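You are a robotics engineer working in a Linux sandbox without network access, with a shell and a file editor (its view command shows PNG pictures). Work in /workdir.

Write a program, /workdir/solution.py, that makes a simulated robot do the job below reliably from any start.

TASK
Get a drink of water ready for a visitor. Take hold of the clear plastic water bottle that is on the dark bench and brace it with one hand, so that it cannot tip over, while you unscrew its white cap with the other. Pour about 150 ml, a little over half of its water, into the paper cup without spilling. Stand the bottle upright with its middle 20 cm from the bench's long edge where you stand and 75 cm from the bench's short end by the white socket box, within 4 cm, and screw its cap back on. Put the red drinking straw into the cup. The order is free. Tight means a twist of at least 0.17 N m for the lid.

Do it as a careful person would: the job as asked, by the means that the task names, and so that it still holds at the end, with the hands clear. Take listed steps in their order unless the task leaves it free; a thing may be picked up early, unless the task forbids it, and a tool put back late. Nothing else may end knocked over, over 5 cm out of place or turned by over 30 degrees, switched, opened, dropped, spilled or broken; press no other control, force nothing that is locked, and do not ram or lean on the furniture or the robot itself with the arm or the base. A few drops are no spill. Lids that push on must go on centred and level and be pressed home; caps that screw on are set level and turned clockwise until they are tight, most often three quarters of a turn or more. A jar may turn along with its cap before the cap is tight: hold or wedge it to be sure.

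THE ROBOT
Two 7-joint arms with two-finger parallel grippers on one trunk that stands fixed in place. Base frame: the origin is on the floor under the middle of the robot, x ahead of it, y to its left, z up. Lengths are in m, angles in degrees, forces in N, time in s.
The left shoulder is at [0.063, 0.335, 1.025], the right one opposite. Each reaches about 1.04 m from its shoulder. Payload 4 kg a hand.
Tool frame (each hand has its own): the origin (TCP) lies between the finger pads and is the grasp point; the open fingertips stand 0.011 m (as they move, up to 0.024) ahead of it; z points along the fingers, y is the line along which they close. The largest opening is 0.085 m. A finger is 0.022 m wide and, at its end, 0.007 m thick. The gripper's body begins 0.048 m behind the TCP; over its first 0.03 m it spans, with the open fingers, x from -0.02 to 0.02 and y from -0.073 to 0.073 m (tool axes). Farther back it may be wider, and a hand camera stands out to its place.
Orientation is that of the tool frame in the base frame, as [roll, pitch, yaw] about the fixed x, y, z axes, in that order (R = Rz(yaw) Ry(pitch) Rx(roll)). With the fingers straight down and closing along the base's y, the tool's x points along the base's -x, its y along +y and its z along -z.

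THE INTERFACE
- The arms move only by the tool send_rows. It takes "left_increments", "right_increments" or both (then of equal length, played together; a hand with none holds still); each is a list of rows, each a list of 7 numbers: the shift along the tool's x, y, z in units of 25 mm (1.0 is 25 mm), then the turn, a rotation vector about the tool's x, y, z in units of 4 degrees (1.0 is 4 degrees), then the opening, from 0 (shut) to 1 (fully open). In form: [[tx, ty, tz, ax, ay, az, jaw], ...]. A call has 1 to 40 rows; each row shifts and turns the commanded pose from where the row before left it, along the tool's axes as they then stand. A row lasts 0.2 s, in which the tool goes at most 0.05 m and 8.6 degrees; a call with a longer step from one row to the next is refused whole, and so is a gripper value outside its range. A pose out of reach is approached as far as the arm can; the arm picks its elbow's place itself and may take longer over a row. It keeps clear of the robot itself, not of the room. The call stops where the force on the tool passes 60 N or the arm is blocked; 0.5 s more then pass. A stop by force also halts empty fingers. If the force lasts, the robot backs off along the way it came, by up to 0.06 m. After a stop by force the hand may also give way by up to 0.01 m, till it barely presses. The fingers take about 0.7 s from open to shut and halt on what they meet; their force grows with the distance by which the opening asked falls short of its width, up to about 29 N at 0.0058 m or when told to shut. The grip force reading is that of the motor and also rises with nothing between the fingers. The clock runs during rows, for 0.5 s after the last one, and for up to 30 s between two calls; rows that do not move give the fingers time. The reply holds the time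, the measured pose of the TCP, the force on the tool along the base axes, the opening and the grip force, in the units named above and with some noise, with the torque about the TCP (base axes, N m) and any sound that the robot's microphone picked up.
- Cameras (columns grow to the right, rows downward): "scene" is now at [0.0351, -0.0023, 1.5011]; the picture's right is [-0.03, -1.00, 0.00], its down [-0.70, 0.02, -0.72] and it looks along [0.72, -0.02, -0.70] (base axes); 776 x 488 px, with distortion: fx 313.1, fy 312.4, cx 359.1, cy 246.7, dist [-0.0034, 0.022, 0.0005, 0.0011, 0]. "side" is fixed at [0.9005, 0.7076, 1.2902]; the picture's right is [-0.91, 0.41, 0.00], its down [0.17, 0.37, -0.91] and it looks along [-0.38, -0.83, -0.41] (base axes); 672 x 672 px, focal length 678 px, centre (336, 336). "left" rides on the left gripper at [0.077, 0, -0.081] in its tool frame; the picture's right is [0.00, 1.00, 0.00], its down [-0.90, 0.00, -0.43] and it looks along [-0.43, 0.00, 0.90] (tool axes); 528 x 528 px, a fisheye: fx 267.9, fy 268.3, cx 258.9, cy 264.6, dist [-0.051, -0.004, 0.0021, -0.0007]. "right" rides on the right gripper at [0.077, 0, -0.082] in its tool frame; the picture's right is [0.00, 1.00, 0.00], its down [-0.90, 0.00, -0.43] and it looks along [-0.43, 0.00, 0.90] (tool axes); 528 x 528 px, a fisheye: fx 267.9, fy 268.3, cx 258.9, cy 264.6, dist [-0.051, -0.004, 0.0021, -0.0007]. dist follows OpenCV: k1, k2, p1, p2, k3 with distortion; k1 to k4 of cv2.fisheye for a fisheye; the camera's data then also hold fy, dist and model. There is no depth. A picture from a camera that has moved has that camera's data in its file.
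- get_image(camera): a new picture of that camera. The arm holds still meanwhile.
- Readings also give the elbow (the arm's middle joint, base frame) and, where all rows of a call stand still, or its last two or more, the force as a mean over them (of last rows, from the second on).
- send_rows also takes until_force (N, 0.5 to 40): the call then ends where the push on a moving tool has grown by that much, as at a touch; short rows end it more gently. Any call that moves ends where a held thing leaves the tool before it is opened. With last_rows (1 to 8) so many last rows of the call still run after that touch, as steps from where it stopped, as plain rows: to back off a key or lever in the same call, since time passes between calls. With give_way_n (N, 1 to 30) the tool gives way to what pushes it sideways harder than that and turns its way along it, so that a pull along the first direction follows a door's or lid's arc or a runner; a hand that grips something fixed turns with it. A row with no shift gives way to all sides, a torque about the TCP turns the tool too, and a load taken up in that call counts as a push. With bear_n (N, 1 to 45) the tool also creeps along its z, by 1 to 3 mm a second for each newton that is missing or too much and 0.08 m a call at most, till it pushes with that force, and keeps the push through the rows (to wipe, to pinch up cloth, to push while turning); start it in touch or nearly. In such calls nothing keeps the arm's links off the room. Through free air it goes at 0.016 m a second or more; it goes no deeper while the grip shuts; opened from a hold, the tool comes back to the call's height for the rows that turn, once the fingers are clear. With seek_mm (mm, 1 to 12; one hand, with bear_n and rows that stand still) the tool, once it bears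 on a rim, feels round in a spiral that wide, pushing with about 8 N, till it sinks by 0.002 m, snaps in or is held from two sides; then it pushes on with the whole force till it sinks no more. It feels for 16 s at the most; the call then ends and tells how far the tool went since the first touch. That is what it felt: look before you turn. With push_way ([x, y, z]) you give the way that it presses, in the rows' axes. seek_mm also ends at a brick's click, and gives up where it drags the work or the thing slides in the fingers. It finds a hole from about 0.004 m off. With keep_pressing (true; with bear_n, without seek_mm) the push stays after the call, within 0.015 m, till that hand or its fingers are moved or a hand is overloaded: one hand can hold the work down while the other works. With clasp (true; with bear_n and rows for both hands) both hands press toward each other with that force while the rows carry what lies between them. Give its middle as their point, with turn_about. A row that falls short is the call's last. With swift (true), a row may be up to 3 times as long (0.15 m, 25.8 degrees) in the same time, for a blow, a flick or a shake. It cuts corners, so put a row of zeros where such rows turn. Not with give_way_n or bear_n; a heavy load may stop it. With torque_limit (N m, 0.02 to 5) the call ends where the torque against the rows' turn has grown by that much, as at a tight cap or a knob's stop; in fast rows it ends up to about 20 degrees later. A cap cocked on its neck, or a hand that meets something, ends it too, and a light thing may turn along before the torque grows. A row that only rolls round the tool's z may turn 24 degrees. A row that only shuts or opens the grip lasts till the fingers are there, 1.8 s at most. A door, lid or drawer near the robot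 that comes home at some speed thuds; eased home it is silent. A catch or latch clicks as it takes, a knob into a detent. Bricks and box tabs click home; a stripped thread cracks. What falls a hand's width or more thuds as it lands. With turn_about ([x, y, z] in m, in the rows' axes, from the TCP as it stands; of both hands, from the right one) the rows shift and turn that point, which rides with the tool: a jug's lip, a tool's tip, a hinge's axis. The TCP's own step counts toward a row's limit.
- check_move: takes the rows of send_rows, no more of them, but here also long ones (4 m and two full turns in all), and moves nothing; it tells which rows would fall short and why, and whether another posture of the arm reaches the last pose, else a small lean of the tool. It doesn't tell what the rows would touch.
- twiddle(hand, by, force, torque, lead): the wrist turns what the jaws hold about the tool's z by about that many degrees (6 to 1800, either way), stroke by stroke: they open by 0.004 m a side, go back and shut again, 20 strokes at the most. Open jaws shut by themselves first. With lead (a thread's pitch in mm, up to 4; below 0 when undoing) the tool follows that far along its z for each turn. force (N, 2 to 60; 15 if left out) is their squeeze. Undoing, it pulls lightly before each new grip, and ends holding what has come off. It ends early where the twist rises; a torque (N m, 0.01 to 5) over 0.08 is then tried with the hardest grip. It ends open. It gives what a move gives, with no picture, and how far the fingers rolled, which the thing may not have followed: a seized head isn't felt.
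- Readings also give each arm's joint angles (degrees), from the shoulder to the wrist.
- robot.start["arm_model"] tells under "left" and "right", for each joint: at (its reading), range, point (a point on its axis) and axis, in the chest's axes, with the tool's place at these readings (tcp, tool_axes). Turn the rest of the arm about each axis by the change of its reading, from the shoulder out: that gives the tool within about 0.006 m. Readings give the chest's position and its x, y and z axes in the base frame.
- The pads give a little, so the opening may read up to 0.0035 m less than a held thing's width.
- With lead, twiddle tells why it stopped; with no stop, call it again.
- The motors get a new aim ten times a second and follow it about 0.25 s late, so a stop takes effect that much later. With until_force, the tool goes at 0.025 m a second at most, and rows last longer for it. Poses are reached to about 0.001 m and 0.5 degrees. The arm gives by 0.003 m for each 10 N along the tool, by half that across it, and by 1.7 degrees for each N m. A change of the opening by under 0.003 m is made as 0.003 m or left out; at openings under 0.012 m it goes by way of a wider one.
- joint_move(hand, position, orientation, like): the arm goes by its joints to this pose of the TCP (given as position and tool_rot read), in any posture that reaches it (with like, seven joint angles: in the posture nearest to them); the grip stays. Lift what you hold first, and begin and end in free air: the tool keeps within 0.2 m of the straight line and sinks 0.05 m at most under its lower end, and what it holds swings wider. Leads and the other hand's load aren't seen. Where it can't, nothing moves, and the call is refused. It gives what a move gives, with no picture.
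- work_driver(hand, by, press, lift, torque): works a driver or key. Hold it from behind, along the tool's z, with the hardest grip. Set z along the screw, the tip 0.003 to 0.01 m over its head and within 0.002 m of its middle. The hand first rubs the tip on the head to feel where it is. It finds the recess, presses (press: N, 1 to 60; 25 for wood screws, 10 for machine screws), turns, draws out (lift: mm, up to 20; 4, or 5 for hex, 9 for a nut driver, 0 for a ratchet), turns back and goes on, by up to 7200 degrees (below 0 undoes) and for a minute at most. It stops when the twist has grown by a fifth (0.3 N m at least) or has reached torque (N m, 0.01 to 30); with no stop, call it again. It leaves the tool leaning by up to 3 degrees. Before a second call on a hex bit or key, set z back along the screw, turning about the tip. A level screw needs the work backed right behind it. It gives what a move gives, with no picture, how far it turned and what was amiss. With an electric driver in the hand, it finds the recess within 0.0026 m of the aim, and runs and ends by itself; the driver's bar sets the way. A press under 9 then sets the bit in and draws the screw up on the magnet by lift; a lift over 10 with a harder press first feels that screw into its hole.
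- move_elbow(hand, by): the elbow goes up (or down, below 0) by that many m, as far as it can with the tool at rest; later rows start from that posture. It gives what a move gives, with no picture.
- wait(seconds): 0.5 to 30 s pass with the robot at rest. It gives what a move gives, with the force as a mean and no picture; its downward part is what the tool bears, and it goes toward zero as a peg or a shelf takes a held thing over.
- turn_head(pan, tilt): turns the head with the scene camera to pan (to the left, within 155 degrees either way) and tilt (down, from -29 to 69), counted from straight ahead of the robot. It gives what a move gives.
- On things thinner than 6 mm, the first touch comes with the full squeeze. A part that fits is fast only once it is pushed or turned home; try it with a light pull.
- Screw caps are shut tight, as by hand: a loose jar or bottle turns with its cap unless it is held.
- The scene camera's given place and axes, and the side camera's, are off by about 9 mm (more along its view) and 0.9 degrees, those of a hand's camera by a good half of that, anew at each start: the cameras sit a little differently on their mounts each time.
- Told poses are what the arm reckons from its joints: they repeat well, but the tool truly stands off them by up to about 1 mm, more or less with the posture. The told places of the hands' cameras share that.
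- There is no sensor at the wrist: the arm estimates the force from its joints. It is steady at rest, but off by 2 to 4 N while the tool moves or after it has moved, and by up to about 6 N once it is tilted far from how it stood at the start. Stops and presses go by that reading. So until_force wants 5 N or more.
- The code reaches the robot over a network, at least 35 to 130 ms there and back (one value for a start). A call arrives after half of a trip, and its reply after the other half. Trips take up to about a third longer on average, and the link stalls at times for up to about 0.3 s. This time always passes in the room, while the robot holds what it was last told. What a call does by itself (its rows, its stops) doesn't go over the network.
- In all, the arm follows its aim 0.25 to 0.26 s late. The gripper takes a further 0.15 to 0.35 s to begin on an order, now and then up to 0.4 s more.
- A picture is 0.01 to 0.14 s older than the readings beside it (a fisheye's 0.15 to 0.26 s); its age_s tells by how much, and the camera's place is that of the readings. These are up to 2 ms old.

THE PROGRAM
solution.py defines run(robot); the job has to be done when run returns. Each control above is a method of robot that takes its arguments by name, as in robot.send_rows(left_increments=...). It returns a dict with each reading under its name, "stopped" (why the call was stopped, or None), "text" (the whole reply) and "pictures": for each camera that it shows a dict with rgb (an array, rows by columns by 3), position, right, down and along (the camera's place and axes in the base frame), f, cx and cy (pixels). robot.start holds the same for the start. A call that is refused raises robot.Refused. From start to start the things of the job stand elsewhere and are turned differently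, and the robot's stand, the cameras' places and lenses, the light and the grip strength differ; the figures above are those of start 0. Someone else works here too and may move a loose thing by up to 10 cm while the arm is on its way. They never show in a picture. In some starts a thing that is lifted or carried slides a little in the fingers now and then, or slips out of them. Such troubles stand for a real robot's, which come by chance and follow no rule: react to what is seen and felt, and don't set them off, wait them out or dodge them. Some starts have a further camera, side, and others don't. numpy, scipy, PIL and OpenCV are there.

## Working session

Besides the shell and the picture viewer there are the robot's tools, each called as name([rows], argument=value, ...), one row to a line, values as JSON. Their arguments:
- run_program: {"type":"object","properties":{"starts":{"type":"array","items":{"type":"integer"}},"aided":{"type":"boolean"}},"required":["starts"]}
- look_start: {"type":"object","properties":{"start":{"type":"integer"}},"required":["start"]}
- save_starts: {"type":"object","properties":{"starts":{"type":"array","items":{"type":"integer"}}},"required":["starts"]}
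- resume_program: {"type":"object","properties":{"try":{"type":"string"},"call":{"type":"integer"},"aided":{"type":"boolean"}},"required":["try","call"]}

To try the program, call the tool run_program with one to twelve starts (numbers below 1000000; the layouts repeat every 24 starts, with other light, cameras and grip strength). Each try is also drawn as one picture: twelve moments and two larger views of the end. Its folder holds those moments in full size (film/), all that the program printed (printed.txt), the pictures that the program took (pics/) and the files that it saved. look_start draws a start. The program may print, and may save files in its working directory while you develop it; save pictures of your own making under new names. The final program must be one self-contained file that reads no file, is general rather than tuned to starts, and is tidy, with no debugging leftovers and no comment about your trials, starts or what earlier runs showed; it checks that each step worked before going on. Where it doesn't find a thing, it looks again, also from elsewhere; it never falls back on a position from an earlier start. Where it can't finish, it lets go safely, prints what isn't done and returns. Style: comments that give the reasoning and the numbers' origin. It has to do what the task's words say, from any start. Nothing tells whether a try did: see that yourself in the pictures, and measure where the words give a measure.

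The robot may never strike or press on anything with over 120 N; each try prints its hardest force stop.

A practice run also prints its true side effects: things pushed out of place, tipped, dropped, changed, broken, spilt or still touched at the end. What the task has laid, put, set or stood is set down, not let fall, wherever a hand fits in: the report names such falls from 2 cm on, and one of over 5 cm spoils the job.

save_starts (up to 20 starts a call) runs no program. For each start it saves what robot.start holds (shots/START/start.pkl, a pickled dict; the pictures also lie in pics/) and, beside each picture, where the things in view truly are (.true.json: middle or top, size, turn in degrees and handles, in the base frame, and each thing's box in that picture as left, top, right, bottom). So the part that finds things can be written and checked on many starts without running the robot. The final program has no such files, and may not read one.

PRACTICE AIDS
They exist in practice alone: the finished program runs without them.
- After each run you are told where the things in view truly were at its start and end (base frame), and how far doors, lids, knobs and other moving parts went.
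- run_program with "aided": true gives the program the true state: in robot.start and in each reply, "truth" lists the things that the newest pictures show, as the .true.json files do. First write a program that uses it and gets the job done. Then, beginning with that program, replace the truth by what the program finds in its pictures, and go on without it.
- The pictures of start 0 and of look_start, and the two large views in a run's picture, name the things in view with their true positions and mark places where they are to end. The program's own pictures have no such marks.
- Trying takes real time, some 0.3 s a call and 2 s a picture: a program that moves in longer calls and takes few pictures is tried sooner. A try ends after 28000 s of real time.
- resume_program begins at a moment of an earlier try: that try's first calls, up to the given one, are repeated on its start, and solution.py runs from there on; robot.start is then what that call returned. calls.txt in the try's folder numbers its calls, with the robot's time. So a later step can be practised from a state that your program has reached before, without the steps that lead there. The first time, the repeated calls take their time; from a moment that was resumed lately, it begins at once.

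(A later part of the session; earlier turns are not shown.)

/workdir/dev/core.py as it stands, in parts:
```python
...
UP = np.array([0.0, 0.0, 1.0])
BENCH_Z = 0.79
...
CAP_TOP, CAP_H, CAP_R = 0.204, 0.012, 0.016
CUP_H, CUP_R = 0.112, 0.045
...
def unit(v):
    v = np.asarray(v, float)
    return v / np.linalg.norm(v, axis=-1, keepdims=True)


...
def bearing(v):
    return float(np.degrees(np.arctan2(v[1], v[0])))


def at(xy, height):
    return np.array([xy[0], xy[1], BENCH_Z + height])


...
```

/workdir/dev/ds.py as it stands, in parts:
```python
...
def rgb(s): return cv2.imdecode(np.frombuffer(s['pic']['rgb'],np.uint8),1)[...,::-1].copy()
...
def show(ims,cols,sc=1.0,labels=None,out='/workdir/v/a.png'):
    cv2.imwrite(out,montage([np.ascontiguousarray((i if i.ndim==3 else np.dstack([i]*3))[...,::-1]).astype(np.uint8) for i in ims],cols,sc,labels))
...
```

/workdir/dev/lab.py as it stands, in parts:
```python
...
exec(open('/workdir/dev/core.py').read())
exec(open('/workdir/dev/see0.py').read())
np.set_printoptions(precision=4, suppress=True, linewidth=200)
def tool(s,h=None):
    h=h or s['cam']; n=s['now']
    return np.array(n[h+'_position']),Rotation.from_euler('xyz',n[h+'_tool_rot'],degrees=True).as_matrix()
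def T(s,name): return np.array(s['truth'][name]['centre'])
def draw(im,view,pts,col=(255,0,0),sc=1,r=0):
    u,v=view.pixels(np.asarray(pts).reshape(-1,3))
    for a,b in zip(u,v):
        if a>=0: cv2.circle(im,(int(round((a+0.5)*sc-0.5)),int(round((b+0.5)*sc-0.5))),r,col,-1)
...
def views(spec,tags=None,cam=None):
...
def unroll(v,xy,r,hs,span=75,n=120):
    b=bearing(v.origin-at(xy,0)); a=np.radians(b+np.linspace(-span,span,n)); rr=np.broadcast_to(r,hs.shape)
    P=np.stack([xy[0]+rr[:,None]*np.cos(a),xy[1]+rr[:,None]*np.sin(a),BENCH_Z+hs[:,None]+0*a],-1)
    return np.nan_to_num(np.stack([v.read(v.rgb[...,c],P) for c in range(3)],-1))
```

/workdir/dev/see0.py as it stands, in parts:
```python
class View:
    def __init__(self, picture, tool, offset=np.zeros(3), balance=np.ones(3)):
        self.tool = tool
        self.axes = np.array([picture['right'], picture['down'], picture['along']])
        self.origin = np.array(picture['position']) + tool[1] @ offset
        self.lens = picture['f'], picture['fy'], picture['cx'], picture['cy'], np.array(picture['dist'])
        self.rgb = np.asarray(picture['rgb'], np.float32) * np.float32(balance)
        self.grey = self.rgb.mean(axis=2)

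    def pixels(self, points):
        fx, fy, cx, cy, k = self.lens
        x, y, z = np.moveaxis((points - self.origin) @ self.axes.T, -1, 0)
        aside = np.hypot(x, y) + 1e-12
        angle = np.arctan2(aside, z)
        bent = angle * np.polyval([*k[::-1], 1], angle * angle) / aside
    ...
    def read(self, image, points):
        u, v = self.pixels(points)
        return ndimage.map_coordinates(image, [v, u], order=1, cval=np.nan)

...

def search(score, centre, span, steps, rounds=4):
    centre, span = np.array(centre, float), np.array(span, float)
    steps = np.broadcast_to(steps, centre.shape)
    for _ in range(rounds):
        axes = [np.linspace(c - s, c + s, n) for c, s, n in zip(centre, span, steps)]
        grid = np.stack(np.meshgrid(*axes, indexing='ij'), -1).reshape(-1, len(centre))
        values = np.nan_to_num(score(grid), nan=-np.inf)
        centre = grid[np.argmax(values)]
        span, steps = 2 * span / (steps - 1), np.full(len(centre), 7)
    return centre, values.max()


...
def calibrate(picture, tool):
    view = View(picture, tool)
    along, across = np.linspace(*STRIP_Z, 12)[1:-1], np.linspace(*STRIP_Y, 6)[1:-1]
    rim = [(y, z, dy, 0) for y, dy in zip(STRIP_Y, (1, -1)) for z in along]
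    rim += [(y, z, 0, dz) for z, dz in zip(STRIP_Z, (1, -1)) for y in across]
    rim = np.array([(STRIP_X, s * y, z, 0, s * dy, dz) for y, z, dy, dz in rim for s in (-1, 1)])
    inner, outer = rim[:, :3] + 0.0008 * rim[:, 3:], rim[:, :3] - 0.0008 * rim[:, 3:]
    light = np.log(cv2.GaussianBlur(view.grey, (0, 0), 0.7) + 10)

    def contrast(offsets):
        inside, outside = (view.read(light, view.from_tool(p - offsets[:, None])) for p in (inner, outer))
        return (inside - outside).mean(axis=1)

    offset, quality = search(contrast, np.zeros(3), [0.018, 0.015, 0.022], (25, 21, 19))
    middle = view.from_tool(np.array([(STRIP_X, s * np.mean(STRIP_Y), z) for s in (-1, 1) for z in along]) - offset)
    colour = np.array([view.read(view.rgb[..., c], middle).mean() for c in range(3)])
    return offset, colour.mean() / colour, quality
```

```bash
cd /workdir; cat > dev/t6.py <<'E'
exec(open('/workdir/dev/lab.py').read())
L=[(s,v) for s,v in views('9,14','survey high mid near around held regripped backed released open cap neck capfar tilt75 tilt82') if not s['run'].startswith('009_start7') and not (s['run']=='009_start8' and s['i']>20)]
for s,v in L:
    v.blue=cv2.GaussianBlur((v.rgb[...,2]-v.rgb[...,0])/(v.grey+30),(0,0),0.8); v.lum=cv2.GaussianBlur(np.log(v.grey+20),(0,0),0.8); v.o0=v.origin.copy()
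def circ(v,xy,h,r,angles):
    a=np.radians(bearing(v.origin-at(xy,0))+angles); return at(xy,h)+r*np.stack([np.cos(a),np.sin(a),0*a],-1)
def terms(q,s,v):
    v.origin=v.o0+v.tool[1]@q[:3]; bh,br,th,tr,rh,rr,cr,ch,ur,uh=q[3:]
    out={}; xy=T(s,'water bottle'); tag=s['tag']; d=np.linalg.norm(v.origin-xy); e=d/268*1.2
    D=lambda im,a,b:np.nan_to_num(v.read(im,a)-v.read(im,b)).mean()
    if s['cam']=='right' and tag in 'high mid near around held regripped backed released open'.split():
        P=circ(v,xy,bh,br,np.linspace(-55,55,21)); out['band']=D(v.blue,P+e*UP,P-e*UP)
        P=circ(v,xy,th,tr,np.linspace(-65,65,21)); out['top']=D(v.lum,P-e*UP,P+e*UP)
        if tag=='open':
            P=circ(v,xy,rh,rr,np.linspace(-85,85,21)); out['ring']=3*(D(v.lum,P,P+0.002*UP)+D(v.lum,P,P-0.002*UP))/2
        elif tag in 'around held regripped released'.split():
            P=circ(v,T(s,'lid'),ch,cr,np.linspace(-70,70,21)); out['captop']=D(v.lum,P-e*UP,P+e*UP)
    if s['cam']=='left' and tag in('cap','capfar'):
        a=np.linspace(100,260,30); e=np.linalg.norm(v.origin-T(s,'lid'))/268*1.2
        out['capl']=2*D(v.lum,circ(v,T(s,'lid'),ch,cr-e,a),circ(v,T(s,'lid'),ch,cr+e,a))
    if tag in 'survey high mid tilt75 tilt82'.split():
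        c=T(s,'paper cup'); a=np.linspace(80,280,40); e=np.linalg.norm(v.origin-c)/268*1.2
        out['cup']=0.5*D(v.lum,circ(v,c,uh,ur-e,a),circ(v,c,uh,ur+e,a))
    return out
def total(q,LL=L): return sum(sum(terms(q,s,v).values()) for s,v in LL)/len(LL)
q0=np.array([0,0,-0.002,0.1145,0.0325,0.156,0.025,0.188,0.0165,0.016,0.204,0.045,0.112])
free=[0,1,2,3,4,5,6,7,8,9,11]
def full(x):
    q=q0.copy(); q[free]+=x/1000; return q
r=optimize.minimize(lambda x:-total(full(x)),np.zeros(len(free)),method='L-BFGS-B',options=dict(eps=0.15,maxiter=25))
print(total(q0),-r.fun,full(r.x))
for cam in ('left','right'):
    LL=[x for x in L if x[0]['cam']==cam]; q=full(r.x)
    r2=optimize.minimize(lambda x:-total(q+np.r_[x/1000,np.zeros(10)],LL),np.zeros(3),method='Nelder-Mead',options=dict(initial_simplex=np.vstack([np.zeros(3),np.eye(3)]),xatol=0.05))
    print(cam,r2.x)
E
time python3 dev/t6.py
```

```text
0.23958486 0.33258325 [-0.003  -0.0002 -0.0027  0.1109  0.0328  0.152   0.023   0.1839  0.0157  0.0168  0.204   0.046   0.112 ]
left [ 2.1777  0.4268 -4.1957]
right [ 0.0474 -0.1119 -0.0566]
real	1m3.969s
user	0m59.763s
sys	0m2.188s
```

```bash
cd /workdir; python3 - <<'E'
s=open('dev/see0.py').read()
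s=s.replace("""        self.grey = self.rgb.mean(axis=2)
""","""        self.grey = self.rgb.mean(axis=2)
        red, green, blue = np.moveaxis(cv2.GaussianBlur(self.rgb, (0, 0), 0.7), -1, 0)
        level = (red + green + blue) / 3 + 25
        self.light = np.log(level)
        self.blue = (blue - red) / level
        self.red = (red - green) / level
""")
s=s.replace("    light = np.log(cv2.GaussianBlur(view.grey, (0, 0), 0.7) + 10)\n","").replace("view.read(light,","view.read(view.light,")
s=s.replace("""

def search(""","""
    def pixel_size(self, point):
        return np.linalg.norm(point - self.origin) / self.lens[0]

    def arc(self, feet, axes, height, radius, angles):
        middle = (feet + height * axes)[:, None]
        axes = np.broadcast_to(axes, feet.shape)[:, None]
        side = unit(np.cross(axes, self.origin - middle))
        front = np.cross(side, axes)
        angles = np.radians(angles)[:, None]
        outward = np.cos(angles) * front + np.sin(angles) * side
        points = middle + radius * outward
        return points, outward, unit(np.cross(self.origin - points, np.cross(axes, outward)))

    def step(self, image, points, way):
        return np.nan_to_num(self.read(image, points + way) - self.read(image, points - way))


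def search(""")
s+='''

BAND, LABEL_TOP, RING = (0.116, 0.0325), (0.156, 0.024), (0.189, 0.0165)


def label_score(view, feet, axes, reach):
    points, _, up = view.arc(feet, axes, *BAND, np.linspace(-55, 55, 9))
    band = np.tanh(view.step(view.blue, points, reach * up) / 0.3).mean(axis=1)
    points, _, up = view.arc(feet, axes, *LABEL_TOP, np.linspace(-65, 65, 9))
    top = np.tanh(view.step(view.light, points, -reach * up) / 0.4).mean(axis=1)
    sides = []
    for height, radius in ((0.120, 0.0325), (0.128, 0.0325), (0.136, 0.0324), (0.143, 0.031)):
        points, outward, _ = view.arc(feet, axes, height, radius, np.array([-75, 75]))
        across = reach * unit(np.cross(np.broadcast_to(axes, feet.shape)[:, None], view.origin - points)) * np.array([[1], [-1]])
        sides.append(np.tanh(view.step(view.light, points, across) / 0.6 + view.step(view.blue, points, across) / 0.4))
    return band, top, np.mean(sides, axis=(0, 2))


def find_bottle(view, centre, span):
    def score(xy, reach):
        feet = np.c_[xy, np.full(len(xy), BENCH_Z)]
        band, top, sides = label_score(view, feet, UP, reach)
        cap = view.arc(feet, UP, CAP_TOP - 0.005, 0.6 * CAP_R, np.arange(0, 360, 60))[0]
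        neck = view.arc(feet, UP, 0.172, 0.02, np.array([-50, 50]))[0]
        white = np.tanh((view.read(view.light, cap).min(axis=1) - view.read(view.light, neck).mean(axis=1)) / 0.4)
        return (2 * band + top + sides + np.nan_to_num(white)) / 5
    steps = (2 * np.array(span) / 0.004).astype(int) + 1
    xy, quality = search(lambda xy: score(xy, 0.003), centre, span, steps, 2)
    reach = max(1.2 * view.pixel_size(at(xy, 0.13)), 0.001)
    xy, fine = search(lambda xy: score(xy, reach), xy, [0.006, 0.006], 9, 3)
    return xy, quality, fine
'''
open('dev/see0.py','w').write(s)
E
rm dev/cal.pkl; cat > dev/t7.py <<'E'
exec(open('/workdir/dev/lab.py').read())
import collections
R=collections.defaultdict(list); t0=time.time(); n=0
for s,v in views('9,14','survey high mid near backed placed'):
    if s['run']=='009_start7' and s['i']>10: continue
    tr=T(s,'water bottle')[:2]
    if s['tag']=='survey': xy,q,f=find_bottle(v,(0.85,0.05),(0.28,0.62))
    else: xy,q,f=find_bottle(v,tr+[0.03,-0.02],(0.14,0.14))
    n+=1; e=(xy-tr)*1000; fw=unit(v.tool[1][:2,2]); R[s['tag'],s['cam']].append([e@fw,e@[-fw[1],fw[0]],q,f])
    if np.linalg.norm(e)>12: print(s['id'],s['tag'],xy,tr,round(q,2))
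for k,r in R.items():
    r=np.array(r); print(k,len(r),'med',np.median(r[:,:2],0).round(1),'sd',r[:,:2].std(0).round(1),'max',np.abs(r[:,:2]).max(0).round(1),'q',r[:,2].min().round(2),np.median(r[:,2]).round(2),'fine',r[:,3].min().round(2))
print((time.time()-t0)/n)
E
python3 dev/t7.py
```

```text
9:7#0 survey [ 0.9468 -0.1742] [ 0.928 -0.161] 0.56
14:7#0 survey [ 0.947 -0.174] [ 0.928 -0.161] 0.57
('survey', 'left') 16 med [ 1.7 -0.6] sd [7.1 4.7] max [20.9 10.4] q 0.56 0.71 fine 0.6
('survey', 'right') 16 med [1.1 0.2] sd [3.3 2.7] max [9.3 5.1] q 0.54 0.74 fine 0.55
('high', 'right') 16 med [0.5 0.6] sd [1.8 1.1] max [5.4 2.6] q 0.65 0.82 fine 0.54
('mid', 'right') 16 med [1.4 0. ] sd [1.9 1.2] max [3.5 3.5] q 0.76 0.84 fine 0.64
('near', 'right') 16 med [-0.  -0.5] sd [3.7 1.4] max [8.6 2.6] q 0.72 0.82 fine 0.43
('placed', 'right') 15 med [0.2 0.9] sd [1.3 0.8] max [2.4 1.7] q 0.7 0.82 fine 0.58
('backed', 'right') 8 med [-2.8  0.1] sd [1.3 1.3] max [4.1 2.3] q 0.79 0.89 fine 0.57
0.23624800015421746
```

```bash
cd /workdir; cat > dev/t8.py <<'E'
exec(open('/workdir/dev/lab.py').read())
hs=np.arange(0.125,-0.005,-0.0005)
I=[]
for s,v in views('9,14','survey high mid near cupfar cupnear','right'):
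    I.append(unroll(v,T(s,'paper cup'),0.031+hs/0.112*0.0125,hs,40,30))
m=np.median(I,axis=(0,2))
print(' '.join('%.3f:%d,%d,%d'%(h,*c) for h,c in list(zip(hs,m))[::10]))
ims=[];lab=[]
for s,v in list(views('14:11','cupfar cupnear tilt45 tilt75 tilt89 tilt92 tilt94 poured','right')):
    ims.append(np.clip(v.rgb,0,255)); lab.append(s['tag'])
show(ims,4,0.7,lab)
E
python3 dev/t8.py
```

```text
0.125:188,185,175 0.120:196,193,184 0.115:203,200,192 0.110:148,146,139 0.105:144,141,133 0.100:148,143,133 0.095:141,131,115 0.090:118,95,68 0.085:116,88,56 0.080:111,85,55 0.075:97,76,52 0.070:72,58,40 0.065:37,31,25 0.060:30,28,25 0.055:32,30,26 0.050:48,41,31 0.045:75,62,45 0.040:92,74,53 0.035:91,73,51 0.030:86,72,50 0.025:81,71,58 0.020:75,72,66 0.015:67,65,62 0.010:62,60,55 0.005:59,57,51 -0.000:58,56,50
```

View /workdir/v/a.png

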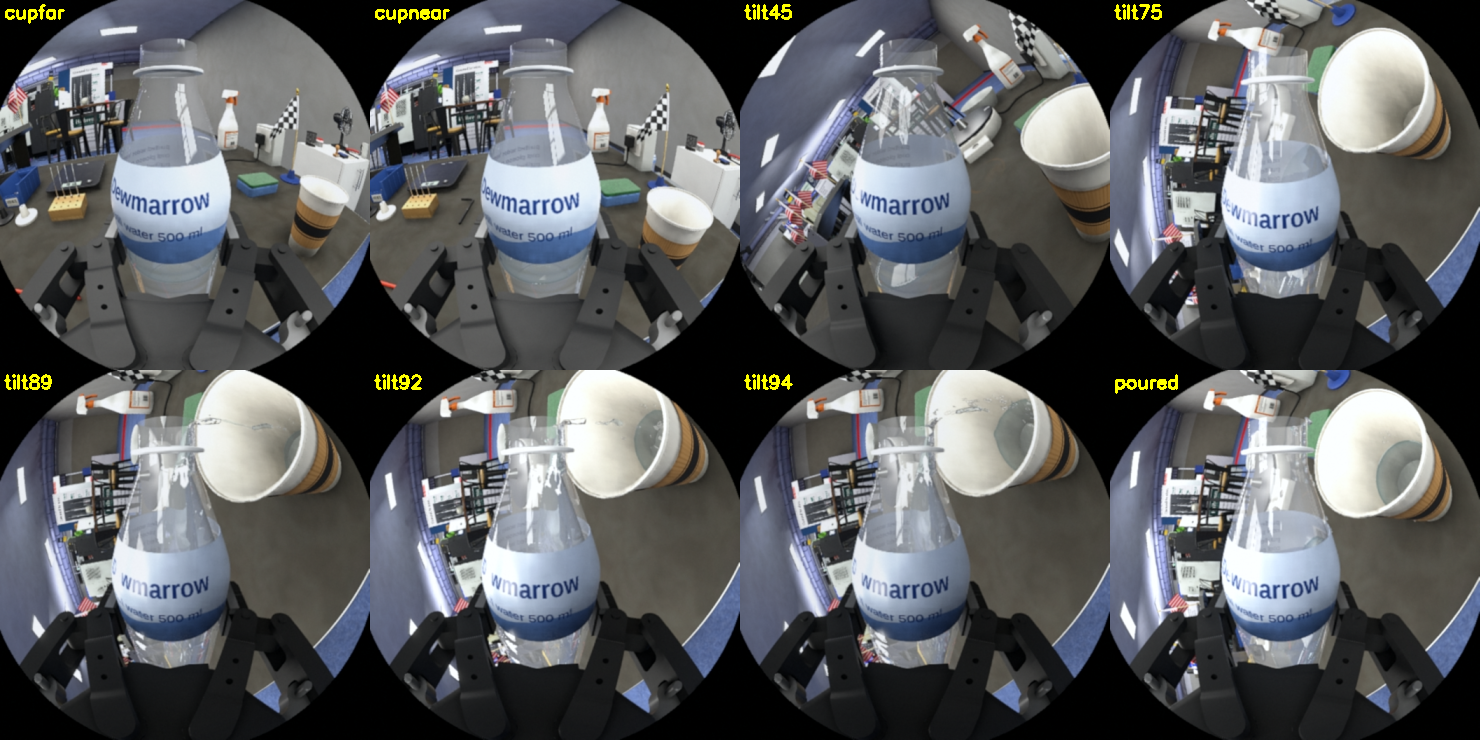

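```bash
cd /workdir; cat >> dev/see0.py <<'E'


def cup_score(view, feet, reach):
    points, _, inward = view.arc(feet, UP, CUP_H, CUP_R, np.arange(70, 291, 10))
    rim = np.tanh(view.step(view.light, points, reach * inward) / 0.4).mean(axis=1)
    points, _, up = view.arc(feet, UP, 0.094, 0.0425, np.linspace(-60, 60, 9))
    sleeve = np.tanh(view.step(view.blue, points, reach * up) / 0.25).mean(axis=1)
    inside = view.read(view.light, view.arc(feet, UP, CUP_H, 0.028, np.arange(0, 360, 45))[0])
    white = np.tanh((np.nan_to_num(inside, nan=4.9).min(axis=1) - np.median(view.light)) / 0.5)
    return (2 * rim + sleeve + white) / 4


def find_cup(view, centre, span):
    def score(xy, reach):
        return cup_score(view, np.c_[xy, np.full(len(xy), BENCH_Z)], reach)
    steps = (2 * np.array(span) / 0.004).astype(int) + 1
    xy, quality = search(lambda xy: score(xy, 0.003), centre, span, steps, 2)
    reach = max(1.2 * view.pixel_size(at(xy, 0.13)), 0.001)
    xy, fine = search(lambda xy: score(xy, reach), xy, [0.006, 0.006], 9, 3)
    return xy, quality, fine
E
cat > dev/t9.py <<'E'
exec(open('/workdir/dev/lab.py').read())
import collections
R=collections.defaultdict(list); t0=time.time(); n=0
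for s,v in views('9,14','survey high cupfar cupnear tilt45 tilt75 tilt89 tilt94 poured strawsurvey strawover'):
    if s['run']=='009_start7' and s['i']>10: continue
    tr=T(s,'paper cup')[:2]
    if v.pixels(at(tr,CUP_H))[0]<0: continue
    if s['tag']=='survey': xy,q,f=find_cup(v,(0.85,0.0),(0.28,0.62))
    else: xy,q,f=find_cup(v,tr+[0.03,-0.02],(0.14,0.14))
    n+=1; e=(xy-tr)*1000; fw=unit(tr-v.origin[:2]); R[s['tag'],s['cam']].append([e@fw,e@[-fw[1],fw[0]],q,f])
    if np.linalg.norm(e)>15 and q>0.5: print(s['id'],s['tag'],s['cam'],xy,tr,round(q,2))
for k,r in R.items():
    r=np.array(r); print(k,len(r),'med',np.median(r[:,:2],0).round(1),'sd',r[:,:2].std(0).round(1),'max',np.abs(r[:,:2]).max(0).round(1),'q',r[:,2].min().round(2),np.median(r[:,2]).round(2),'fine',r[:,3].min().round(2))
print((time.time()-t0)/n)
E
python3 dev/t9.py
```

```text
9:2#23 tilt45 right [ 0.9702 -0.2505] [ 0.798 -0.246] 0.51
9:6#23 tilt45 right [ 1.0633 -0.2582] [ 0.886 -0.216] 0.54
9:7#0 survey left [ 0.9155 -0.3265] [ 0.891 -0.303] 0.66
14:7#0 survey left [ 0.9162 -0.327 ] [ 0.891 -0.303] 0.66
14:14#0 survey left [ 0.8167 -0.2842] [ 0.818 -0.266] 0.69
('survey', 'left') 16 med [5.5 1.4] sd [11.5  4.9] max [33.5  9.4] q 0.62 0.75 fine 0.65
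('survey', 'right') 16 med [2.1 1.5] sd [2.5 2.4] max [7.  5.2] q 0.71 0.78 fine 0.64
('high', 'right') 12 med [2.2 2.1] sd [52.7 32.2] max [150.3  72.5] q 0.17 0.34 fine 0.09
('tilt45', 'right') 15 med [4.5 1. ] sd [56.4 17. ] max [181.   65.6] q 0.4 0.47 fine 0.31
('tilt75', 'right') 15 med [ 1.7 -1.7] sd [3.  2.2] max [10.8  9.5] q 0.52 0.65 fine 0.37
('tilt89', 'right') 15 med [ 1.6 -0.7] sd [56.1 28.3] max [164.8  96.5] q 0.38 0.49 fine 0.3
('tilt94', 'right') 15 med [5.6 0.7] sd [40.2 38.7] max [110. 103.] q 0.39 0.44 fine 0.31
('poured', 'right') 15 med [ 1.2 -1.7] sd [3.  2.2] max [10.6  9.7] q 0.45 0.56 fine 0.33
('strawover', 'left') 14 med [102.5 -43.9] sd [ 70.  116.4] max [200.8 203.4] q 0.02 0.13 fine 0.0
('cupfar', 'right') 8 med [-4.4  0.7] sd [1.9 1.8] max [8. 3.] q 0.49 0.74 fine 0.44
('cupnear', 'right') 8 med [-1.4 -0.1] sd [1.  1.2] max [3.5 2.2] q 0.61 0.88 fine 0.49
('strawsurvey', 'right') 7 med [2.5 3. ] sd [2.8 3.3] max [5.7 6.4] q 0.7 0.76 fine 0.64
('strawover', 'right') 7 med [2.7 2.9] sd [2.8 3.4] max [5.6 6.5] q 0.65 0.74 fine 0.59
0.14339135907179007
```

```bash
cd /workdir; cat > dev/t10.py <<'E'
exec(open('/workdir/dev/lab.py').read())
def side(v,xy,hs,ws):
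    f=unit((v.origin-at(xy,0))*[1,1,0]); r=np.cross(UP,f)
    P=at(xy,0)+hs[:,None,None]*UP+ws[None,:,None]*r
    return np.stack([v.read(v.rgb[...,c],P) for c in range(3)],-1)
C=list(views('14','cupfar cupnear','right'))+list(views('9,14','near','right'))
for h in (0.006,0.015,0.03,0.04,0.075,0.085,0.1,0.105,0.11):
    rs=np.arange(0.024,0.05,0.0002); out=0
    for s,v in C:
        c=at(T(s,'paper cup'),h); f=(v.origin-c)*[1,1,0]; d=np.linalg.norm(f); f/=d; w=np.cross(UP,f)
        for sg in (-1,1):
            P=lambda r:c+(r*r/d)[:,None]*f+sg*(r*np.sqrt(1-(r/d)**2))[:,None]*w
            im=v.light-v.blue*(0.02<h<0.09); out=out+np.tanh(np.nan_to_num(v.read(im,P(rs-0.0009))-v.read(im,P(rs+0.0009)))/0.3)
    print(h,round(rs[np.argmax(out)],4),end='; ')
print()
# the inside wall, unrolled on a guessed cone
hs=np.arange(0.112,-0.002,-0.0005); ims=[];lab=[]
def wall(v,xy):
    b=bearing(v.origin-at(xy,0)); a=np.radians(b+180+np.linspace(-70,70,110)); rr=0.030+hs/0.112*0.012
    P=np.stack([xy[0]+rr[:,None]*np.cos(a),xy[1]+rr[:,None]*np.sin(a),BENCH_Z+hs[:,None]+0*a],-1)
    return np.clip(np.nan_to_num(np.stack([v.read(v.rgb[...,c],P) for c in range(3)],-1)),0,255)
for run in (7,11,13):
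  for s,v in views('14:%d'%run,'tilt* poured','right'):
    if s['tag']=='tilt45': continue
    ims.append(wall(v,T(s,'paper cup'))); lab.append(s['tag'][-2:])
show(ims,9,1.3,lab)
E
python3 dev/t10.py
```

```text
0.006 0.031; 0.015 0.0326; 0.03 0.035; 0.04 0.0374; 0.075 0.04; 0.085 0.0406; 0.1 0.042; 0.105 0.0434; 0.11 0.0454; 
```

View /workdir/v/a.png

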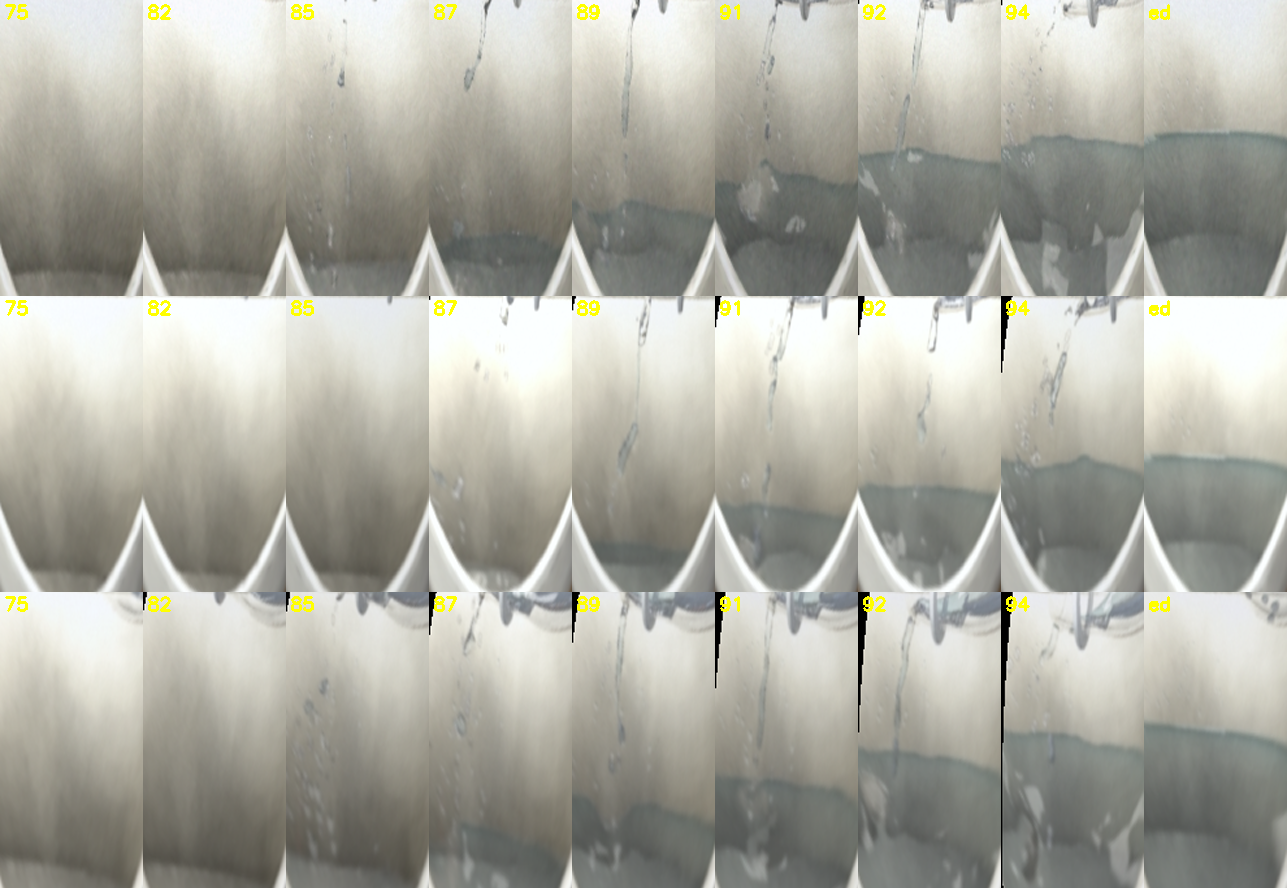

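```bash
cd /workdir; cat > dev/t11.py <<'E'
exec(open('/workdir/dev/lab.py').read())
hs=np.arange(0.12,-0.004,-0.0004); ims=[];lab=[]
for run in (7,10,11,12,13,14,15,16):
  for s,v in views('14:%d'%run,'near backed','right'):
    im=unroll(v,T(s,'water bottle'),0.031,hs,75,85); im=np.clip((im-im.mean())*2.2+128,0,255)
    for k in range(0,12): im[int(round((0.12-k*0.01)/0.0004)),:(8 if k%5==0 else 3)]=(255,0,0)
    ims.append(im); lab.append(str(run))
show(ims,16,1.15,lab)
E
python3 dev/t11.py
```

```text
(no output)
```

View /workdir/v/a.png

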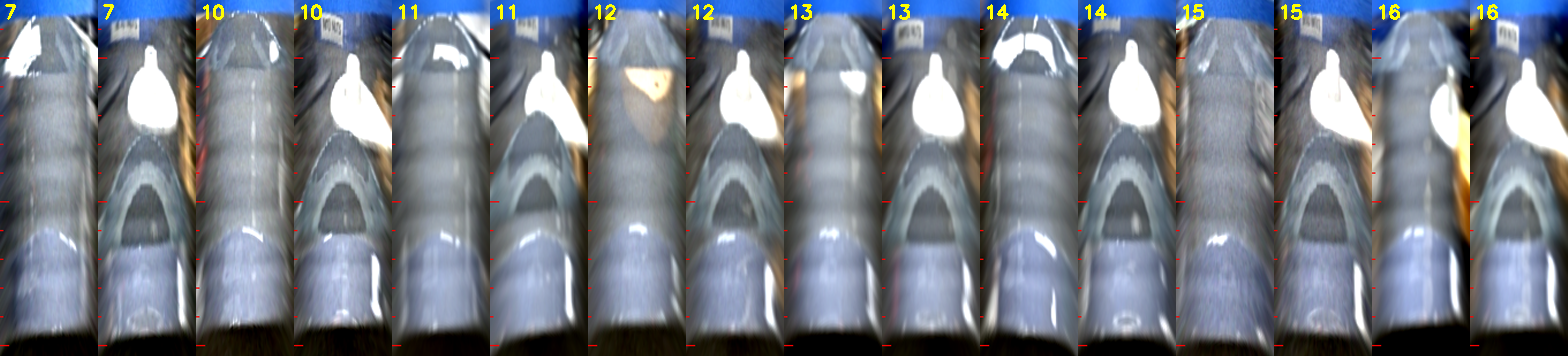

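```bash
cd /workdir; cat >> dev/see0.py <<'E'


CUP_FLOOR = 0.0075


def cup_inside(height):
    return 0.030 + 0.107 * height


def water_in_cup(view, cup):
    heights = np.arange(0.010, 0.085, 0.0005)
    angles = np.linspace(130, 230, 21)
    rings = [view.arc(at(cup, 0)[None], UP, h, cup_inside(h), angles)[0][0] for h in heights]
    way = 0.0015 * UP
    line = np.tanh(view.step(view.light, np.array(rings), way) / 0.25 - view.step(view.blue, np.array(rings), way) / 0.12)
    line = ndimage.uniform_filter1d(line, 5, axis=1)
    strength = line.max(axis=0)
    found = heights[line.argmax(axis=0)]
    level = np.median(found)
    quality = np.median(strength)
    a, b = cup_inside(CUP_FLOOR), cup_inside(level)
    return 1e6 * np.pi / 3 * (a * a + a * b + b * b) * (level - CUP_FLOOR), quality, level, np.median(np.abs(found - level))
E
cat > dev/t12.py <<'E'
exec(open('/workdir/dev/lab.py').read())
ims=[];lab=[]
for run,G in itertools.groupby(views('9,14','tilt* poured','right'),key=lambda x:x[0]['run']):
    out=[]
    for s,v in G:
        if s['tag']=='tilt45' or run=='009_start7': continue
        tr=T(s,'paper cup')[:2]
        if s['tag']=='tilt75':
            xy,q,f=find_cup(v,tr+[0.003,0.002],(0.016,0.016)); out.append('e%s q%.2f'%(np.round((xy-tr)*1000).astype(int),q))
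            if np.linalg.norm(xy-tr)>0.0035 or len(ims)<2:
                im=cv2.resize(np.clip(v.rgb,0,255).astype(np.uint8),None,fx=1.5,fy=1.5)
                for c,col in ((tr,(0,255,0)),(xy,(255,0,0))): draw(im,v,v.arc(at(c,0)[None],UP,CUP_H,CUP_R,np.arange(0,360,6))[0],col,1.5,1)
                ims.append(im[0:400,380:780]); lab.append(s['id'])
        V,q,h,sp=water_in_cup(v,xy); out.append('%d/%.1f/%.0f'%(V,q,sp*1000))
        if s['tag']=='poured': out.append('true-centre %d'%water_in_cup(v,tr)[0])
    print(run[-7:],' '.join(out))
show(ims[:8],4,0.9,lab)
E
python3 dev/t12.py
```

```text
_start2 e[ 3 -2] q0.70 67/0.1/11 84/0.1/11 214/0.2/4 13/0.5/1 62/0.6/1 100/0.7/1 144/0.8/1 166/0.8/1 172/0.9/0 true-centre 186
_start3 e[ 1 -2] q0.59 7/0.2/0 21/0.1/5 62/0.2/17 27/0.5/1 68/0.7/1 108/0.8/1 152/0.8/1 170/0.9/0 178/0.9/0 true-centre 182
_start4 e[ 2 -2] q0.64 12/0.2/2 70/0.2/1 99/0.2/16 19/0.6/1 63/0.7/0 102/0.8/0 138/0.8/1 162/0.8/1 174/0.9/0 true-centre 182
_start5 e[10 -3] q0.62 63/0.1/6 117/0.1/23 75/0.2/13 10/0.7/1 47/0.8/1 82/0.8/0 125/0.7/1 152/0.9/1 158/0.9/1 true-centre 199
_start6 e[ 1 -3] q0.65 13/0.2/2 7/0.1/0 7/0.2/0 30/0.4/2 79/0.7/0 115/0.8/1 154/0.8/1 170/0.9/1 180/0.9/1 true-centre 186
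_start7 
_start8 e[ 1 -3] q0.58 13/0.2/2 9/0.2/1 7/0.2/0 12/0.2/2 22/0.2/5 19/0.1/4 68/0.1/7 21/0.2/5 7/0.3/0 true-centre 12
_start9 e[ 7 -3] q0.55 63/0.1/2 65/0.1/2 91/0.1/6 10/0.6/1 53/0.6/1 90/0.7/1 126/0.8/1 152/0.8/1 160/0.9/1 true-centre 188
_start7 e[ 3 -1] q0.65 29/0.2/7 9/0.2/1 15/0.2/2 32/0.6/1 68/0.7/2 113/0.7/2 148/0.8/1 172/0.9/1 180/0.9/0 true-centre 193
start10 e[ 1 -3] q0.65 21/0.2/5 99/0.2/5 125/0.2/20 24/0.3/3 67/0.7/0 104/0.8/0 138/0.8/1 160/0.9/1 170/0.9/1 true-centre 180
start11 e[ 1 -1] q0.79 47/0.2/12 82/0.1/8 88/0.1/5 21/0.2/5 24/0.6/1 70/0.7/1 99/0.8/1 134/0.8/1 142/0.9/0 true-centre 146
start12 e[-1 -2] q0.65 72/0.2/10 9/0.2/1 79/0.1/6 7/0.4/0 50/0.6/1 95/0.7/1 125/0.8/1 150/0.8/1 158/0.9/1 true-centre 154
start13 e[ 2 -3] q0.53 7/0.2/0 7/0.2/0 88/0.2/25 32/0.5/1 65/0.5/1 97/0.7/1 136/0.8/1 164/0.8/1 174/0.9/0 true-centre 182
start14 e[-1 -1] q0.55 63/0.2/16 13/0.2/2 9/0.2/1 27/0.6/1 67/0.7/1 108/0.8/1 138/0.8/1 166/0.8/1 174/0.9/0 true-centre 172
start15 e[ 1 -1] q0.55 60/0.2/11 70/0.2/3 77/0.2/18 18/0.5/1 63/0.7/1 108/0.8/1 134/0.8/1 166/0.9/1 174/0.9/1 true-centre 178
start16 e[ 1 -2] q0.67 50/0.2/14 99/0.2/28 7/0.2/0 29/0.5/2 70/0.7/1 106/0.7/1 130/0.8/1 166/0.8/0 176/0.9/0 true-centre 184
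```

View /workdir/v/a.png

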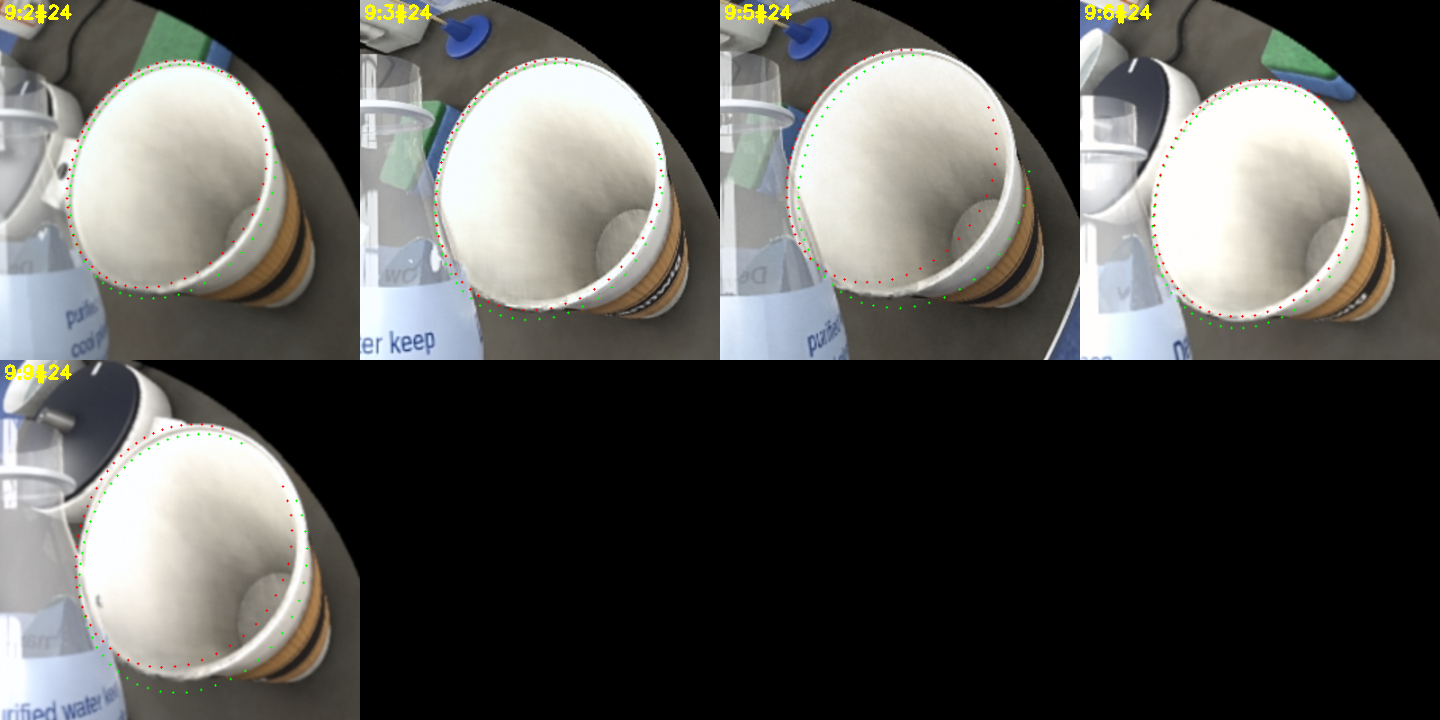

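```bash
cd /workdir; python3 - <<'E'
s=open('dev/see0.py').read()
a=s.index("def cup_score"); b=s.index("CUP_FLOOR = ")
s=s[:a]+'''LIP, LIP_R = (0.1102, 0.0433), 0.0018


def rim_score(view, feet, reach):
    points, _, inward = view.arc(feet, UP, *LIP, np.arange(70, 291, 10))
    far = np.tanh(view.step(view.light, points - LIP_R * inward, reach * inward) / 0.4).mean(axis=1)
    points, _, inward = view.arc(feet, UP, *LIP, np.arange(-50, 51, 10))
    near = np.tanh(view.step(view.light, points + LIP_R * inward, -reach * inward) / 0.3).mean(axis=1)
    return (2 * far + near) / 3


def cup_score(view, feet, reach):
    sleeve = view.read(view.blue, view.arc(feet, UP, 0.082, 0.041, np.linspace(-60, 60, 7))[0])
    brown = np.tanh(-np.nan_to_num(sleeve).mean(axis=1) / 0.35)
    inside = view.read(view.light, view.arc(feet, UP, CUP_H, 0.028, np.arange(0, 360, 45))[0])
    white = np.tanh(np.nan_to_num(inside - np.median(view.light)).mean(axis=1) / 0.6)
    return (3 * rim_score(view, feet, reach) + brown + white) / 5


def find_cup(view, centre, span):
    steps = (2 * np.array(span) / 0.004).astype(int) + 1
    xy, quality = search(lambda xy: cup_score(view, np.c_[xy, np.full(len(xy), BENCH_Z)], 0.0025), centre, span, steps, 2)
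    foot = at(xy, 0)
    reach = max(1.2 * view.pixel_size(foot + CUP_H * UP), 0.001)
    fine = 0
    if reach < 0.0011:
        foot, fine = search(lambda feet: rim_score(view, feet, reach), foot, [0.006] * 3, 9, 3)
    return foot, quality, fine


'''+s[b:]
s=s.replace("view.arc(at(cup, 0)[None], UP, h","view.arc(cup[None], UP, h")
open('dev/see0.py','w').write(s)
t=open('dev/t12.py').read()
t=t.replace("tr=T(s,'paper cup')[:2]","tr=at(T(s,'paper cup'),0)").replace("tr+[0.003,0.002]","tr[:2]+[0.003,0.002]").replace("v.arc(at(c,0)[None],UP,CUP_H,CUP_R","v.arc(c[None],UP,*LIP").replace("out.append('true-centre %d'%water_in_cup(v,tr)[0])","out.append('true-centre %d refit %d'%(water_in_cup(v,tr)[0],water_in_cup(v,find_cup(v,xy[:2],(0.008,0.008))[0])[0]))").replace("'e%s q%.2f'%(np.round((xy-tr)*1000).astype(int),q)","'e%s q%.2f %.2f'%(np.round((xy-tr)*1000).astype(int),q,f)").replace("out.append('%d/%.1f/%.0f'%(V,q,sp*1000))","out.append('%d'%V if q>0.4 else '-')")
open('dev/t12.py','w').write(t)
t=open('dev/t9.py').read().replace("n+=1;","xy=xy[:2]; n+=1;").replace("survey high cupfar","survey cupfar").replace(" strawover","")
open('dev/t9.py','w').write(t)
E
python3 dev/t12.py; python3 dev/t9.py
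```

```text
_start2 e[-1  0  3] q0.75 0.58 - - - - 65 102 148 168 176 true-centre 186 refit 178
_start3 e[-1 -2  3] q0.71 0.60 - - - 27 68 108 150 168 174 true-centre 182 refit 176
_start4 e[ 0 -2  3] q0.78 0.69 - - - 21 65 102 136 160 172 true-centre 182 refit 174
_start5 e[ 2 -1  5] q0.66 0.61 - - - 30 65 100 138 168 172 true-centre 199 refit 174
_start6 e[-1 -2  4] q0.74 0.63 - - - 27 75 111 148 166 176 true-centre 186 refit 178
_start7 
_start8 e[-1 -3  2] q0.68 0.58 - - - - - - - - - true-centre 12 refit 7
_start9 e[ 0 -3  4] q0.65 0.45 - - - 26 67 102 138 164 172 true-centre 188 refit 174
_start7 e[ 0 -1  3] q0.76 0.64 - - - 34 68 113 148 170 178 true-centre 193 refit 178
start10 e[-2 -3  3] q0.74 0.63 - - - - 70 106 140 160 172 true-centre 180 refit 176
start11 e[-1 -1  3] q0.81 0.78 - - - - 26 70 99 132 140 true-centre 146 refit 142
start12 e[-2 -2  1] q0.74 0.68 - - - - 50 95 125 150 158 true-centre 154 refit 158
start13 e[ 0 -2  3] q0.68 0.55 - - - 32 63 97 134 164 172 true-centre 182 refit 176
start14 e[-1  0  1] q0.73 0.67 - - - 30 67 110 136 166 176 true-centre 172 refit 166
start15 e[ 0 -1  1] q0.67 0.61 - - - 18 63 108 136 168 174 true-centre 178 refit 172
start16 e[ 0 -1  2] q0.72 0.60 - - - 30 70 104 130 164 176 true-centre 184 refit 180
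9:3#0 survey left [ 0.738  -0.3133] [ 0.727 -0.3  ] 0.6
9:7#0 survey left [0.926  0.4533] [ 0.891 -0.303] 0.55
14:7#0 survey left [0.926  0.4533] [ 0.891 -0.303] 0.55
14:10#0 survey left [ 0.7993 -0.3693] [ 0.793 -0.354] 0.57
14:12#0 survey left [ 0.7433 -0.3053] [ 0.733 -0.294] 0.67
14:14#0 survey left [ 0.8193 -0.2893] [ 0.818 -0.266] 0.58
14:16#0 survey left [0.9233 0.5333] [ 0.755 -0.332] 0.52
('survey', 'left') 16 med [6.6 2.6] sd [268.5 166.1] max [761.5 444.1] q 0.52 0.59 fine 0.0
('survey', 'right') 16 med [3.3 1.8] sd [2.3 2.6] max [8.  5.4] q 0.65 0.74 fine 0.0
('tilt45', 'right') 15 med [-1.3 -1.6] sd [3.2 1.7] max [7.7 3.7] q 0.48 0.53 fine 0.33
('tilt75', 'right') 15 med [-0.4 -1.5] sd [1. 1.] max [1.9 3.5] q 0.66 0.73 fine 0.46
('tilt89', 'right') 15 med [-0.9 -2.2] sd [1.7 1. ] max [2.9 3.6] q 0.42 0.61 fine 0.31
('tilt94', 'right') 15 med [-1.6 -1.9] sd [1.2 1. ] max [3.  3.9] q 0.43 0.52 fine 0.32
('poured', 'right') 15 med [-0.9 -1.8] sd [0.9 0.8] max [1.8 3.3] q 0.61 0.7 fine 0.46
('cupfar', 'right') 8 med [ 7.3 -0.1] sd [12.   2.5] max [20.3  6.5] q 0.41 0.53 fine 0.0
('cupnear', 'right') 8 med [-1.6 -0. ] sd [1.  1.2] max [4.  2.3] q 0.48 0.7 fine 0.19
('strawsurvey', 'right') 7 med [4.3 3.4] sd [1.9 3.1] max [6.6 6.3] q 0.68 0.72 fine 0.0
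0.17627954483032227
```

```bash
cd /workdir; python3 - <<'E'
s=open('dev/see0.py').read()
a=s.index("def cup_score"); b=s.index("CUP_FLOOR = ")
s=s[:a]+'''def cup_score(view, feet, reach):
    points, _, up = view.arc(feet, UP, 0.093, 0.0415, np.linspace(-60, 60, 9))
    sleeve = np.tanh(view.step(view.blue, points, reach * up) / 0.25).mean(axis=1)
    points, _, up = view.arc(feet, UP, 0.069, 0.039, np.linspace(-60, 60, 9))
    stripe = np.tanh(view.step(view.light, points, reach * up) / 0.3).mean(axis=1)
    mouth = view.arc(feet, UP, CUP_H, 0.028, np.arange(0, 360, 45))[0]
    white = view.read(view.light - np.abs(view.blue) - np.median(view.light), mouth)
    return (3 * rim_score(view, feet, reach) + sleeve + stripe + np.tanh(np.nan_to_num(white) / 0.5).mean(axis=1)) / 6


def find_cup(view, centre, span):
    steps = (2 * np.array(span) / 0.004).astype(int) + 1
    xy, quality = search(lambda xy: cup_score(view, np.c_[xy, np.full(len(xy), BENCH_Z)], 0.003), centre, span, steps, 3)
    return at(xy, 0), quality, 0


def fit_rim(view, xy):
    return search(lambda feet: rim_score(view, feet, 0.001), at(xy, 0), [0.009] * 3, 13, 3)


'''+s[b:]
s=s.replace("(0.1102, 0.0433)","(0.1102, 0.0442)")
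open('dev/see0.py','w').write(s)
t=open('dev/t12.py').read()
t=t.replace("xy,q,f=find_cup(v,tr[:2]+[0.003,0.002],(0.016,0.016));","xy,q,f=find_cup(v,tr[:2]+[0.003,0.002],(0.016,0.016)); xy,f=fit_rim(v,xy);").replace("find_cup(v,xy[:2],(0.008,0.008))[0]","fit_rim(v,xy)[0]")
open('dev/t12.py','w').write(t)
t=open('dev/t9.py').read()
t=t.replace("xy=xy[:2]; n+=1;","""xy=xy[:2]; n+=1
    g=np.stack(np.meshgrid(np.arange(0.6,1.1,0.004),np.arange(-0.6,0.6,0.004)),-1).reshape(-1,2) if s['tag']=='survey' else tr+np.stack(np.meshgrid(np.arange(-0.14,0.14,0.004),np.arange(-0.14,0.14,0.004)),-1).reshape(-1,2)
    g=g[np.linalg.norm(g-tr,axis=1)>0.05]; f=cup_score(v,np.c_[g,np.full(len(g),BENCH_Z)],0.003).max()
    pass;""").replace("'fine',r[:,3].min().round(2)","'false',r[:,3].max().round(2),np.median(r[:,3]).round(2)")
open('dev/t9.py','w').write(t)
E
python3 dev/t12.py; python3 dev/t9.py
```

```text
_start2 e[ 3 -1 -3] q0.72 0.56 - - - 24 72 111 158 178 186 true-centre 186 refit 176
_start3 e[ 0 -3  2] q0.69 0.60 - - - 26 67 106 150 168 174 true-centre 182 refit 176
_start4 e[ 1 -2  1] q0.75 0.69 - - - 19 63 100 136 160 172 true-centre 182 refit 172
_start5 e[ 3 -1  4] q0.72 0.61 - - - 29 63 99 136 166 172 true-centre 199 refit 174
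_start6 e[ 1 -2  2] q0.72 0.62 - - - 26 74 110 146 166 176 true-centre 186 refit 176
_start7 
_start8 e[ 1 -3  1] q0.65 0.58 - - - - - - - - - true-centre 12 refit 7
_start9 e[ 4 -3 -3] q0.67 0.46 - - - 30 74 110 148 176 184 true-centre 188 refit 186
_start7 e[ 2 -1  2] q0.74 0.64 - - - 32 68 113 148 170 178 true-centre 193 refit 178
start10 e[ 0 -4  2] q0.70 0.63 - - - - 68 104 138 160 170 true-centre 180 refit 174
start11 e[ 0 -1  2] q0.77 0.78 - - - - 22 68 97 132 140 true-centre 146 refit 142
start12 e[ 0 -2 -1] q0.69 0.68 - - - - 48 95 125 148 156 true-centre 154 refit 158
start13 e[ 1 -3  1] q0.67 0.54 - - - 30 62 95 134 162 172 true-centre 182 refit 176
start14 e[ 0 -1 -1] q0.69 0.67 - - - 29 65 108 138 166 174 true-centre 172 refit 166
start15 e[ 2 -1 -1] q0.65 0.61 - - - 16 62 106 134 166 174 true-centre 178 refit 170
start16 e[ 1 -2  1] q0.68 0.60 - - - 29 70 104 130 164 176 true-centre 184 refit 178
('survey', 'left') 16 med [7.6 1.3] sd [10.2  5. ] max [31.4  9.8] q 0.49 0.55 false 0.45 0.32
('survey', 'right') 16 med [3.3 1.4] sd [2.3 2.5] max [7.6 5.2] q 0.67 0.77 false 0.34 0.32
('tilt45', 'right') 15 med [ 6.2 -0.1] sd [6.9 2.7] max [23.3  6.8] q 0.33 0.36 false 0.33 0.29
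('tilt75', 'right') 15 med [ 3.  -2.3] sd [1.3 1.2] max [6.8 3.9] q 0.65 0.69 false 0.35 0.3
('tilt89', 'right') 15 med [ 1.8 -3.4] sd [1.3 1.2] max [5.1 5.4] q 0.39 0.53 false 0.37 0.32
('tilt94', 'right') 15 med [ 2.3 -2. ] sd [20.2  5.9] max [83.1 20.9] q 0.36 0.5 false 0.36 0.34
('poured', 'right') 15 med [ 2.7 -2.3] sd [1.1 0.8] max [6.  3.7] q 0.56 0.67 false 0.34 0.31
('cupfar', 'right') 8 med [-2.2 -0.4] sd [4.7 2.5] max [11.1  5.6] q 0.37 0.52 false 0.32 0.31
('cupnear', 'right') 8 med [ 2.2 -0.3] sd [1.4 1.1] max [2.9 2.1] q 0.39 0.58 false 0.35 0.33
('strawsurvey', 'right') 7 med [3.7 3.4] sd [2.3 3.2] max [6.6 6.2] q 0.68 0.73 false 0.25 0.13
0.38024827883793755
```

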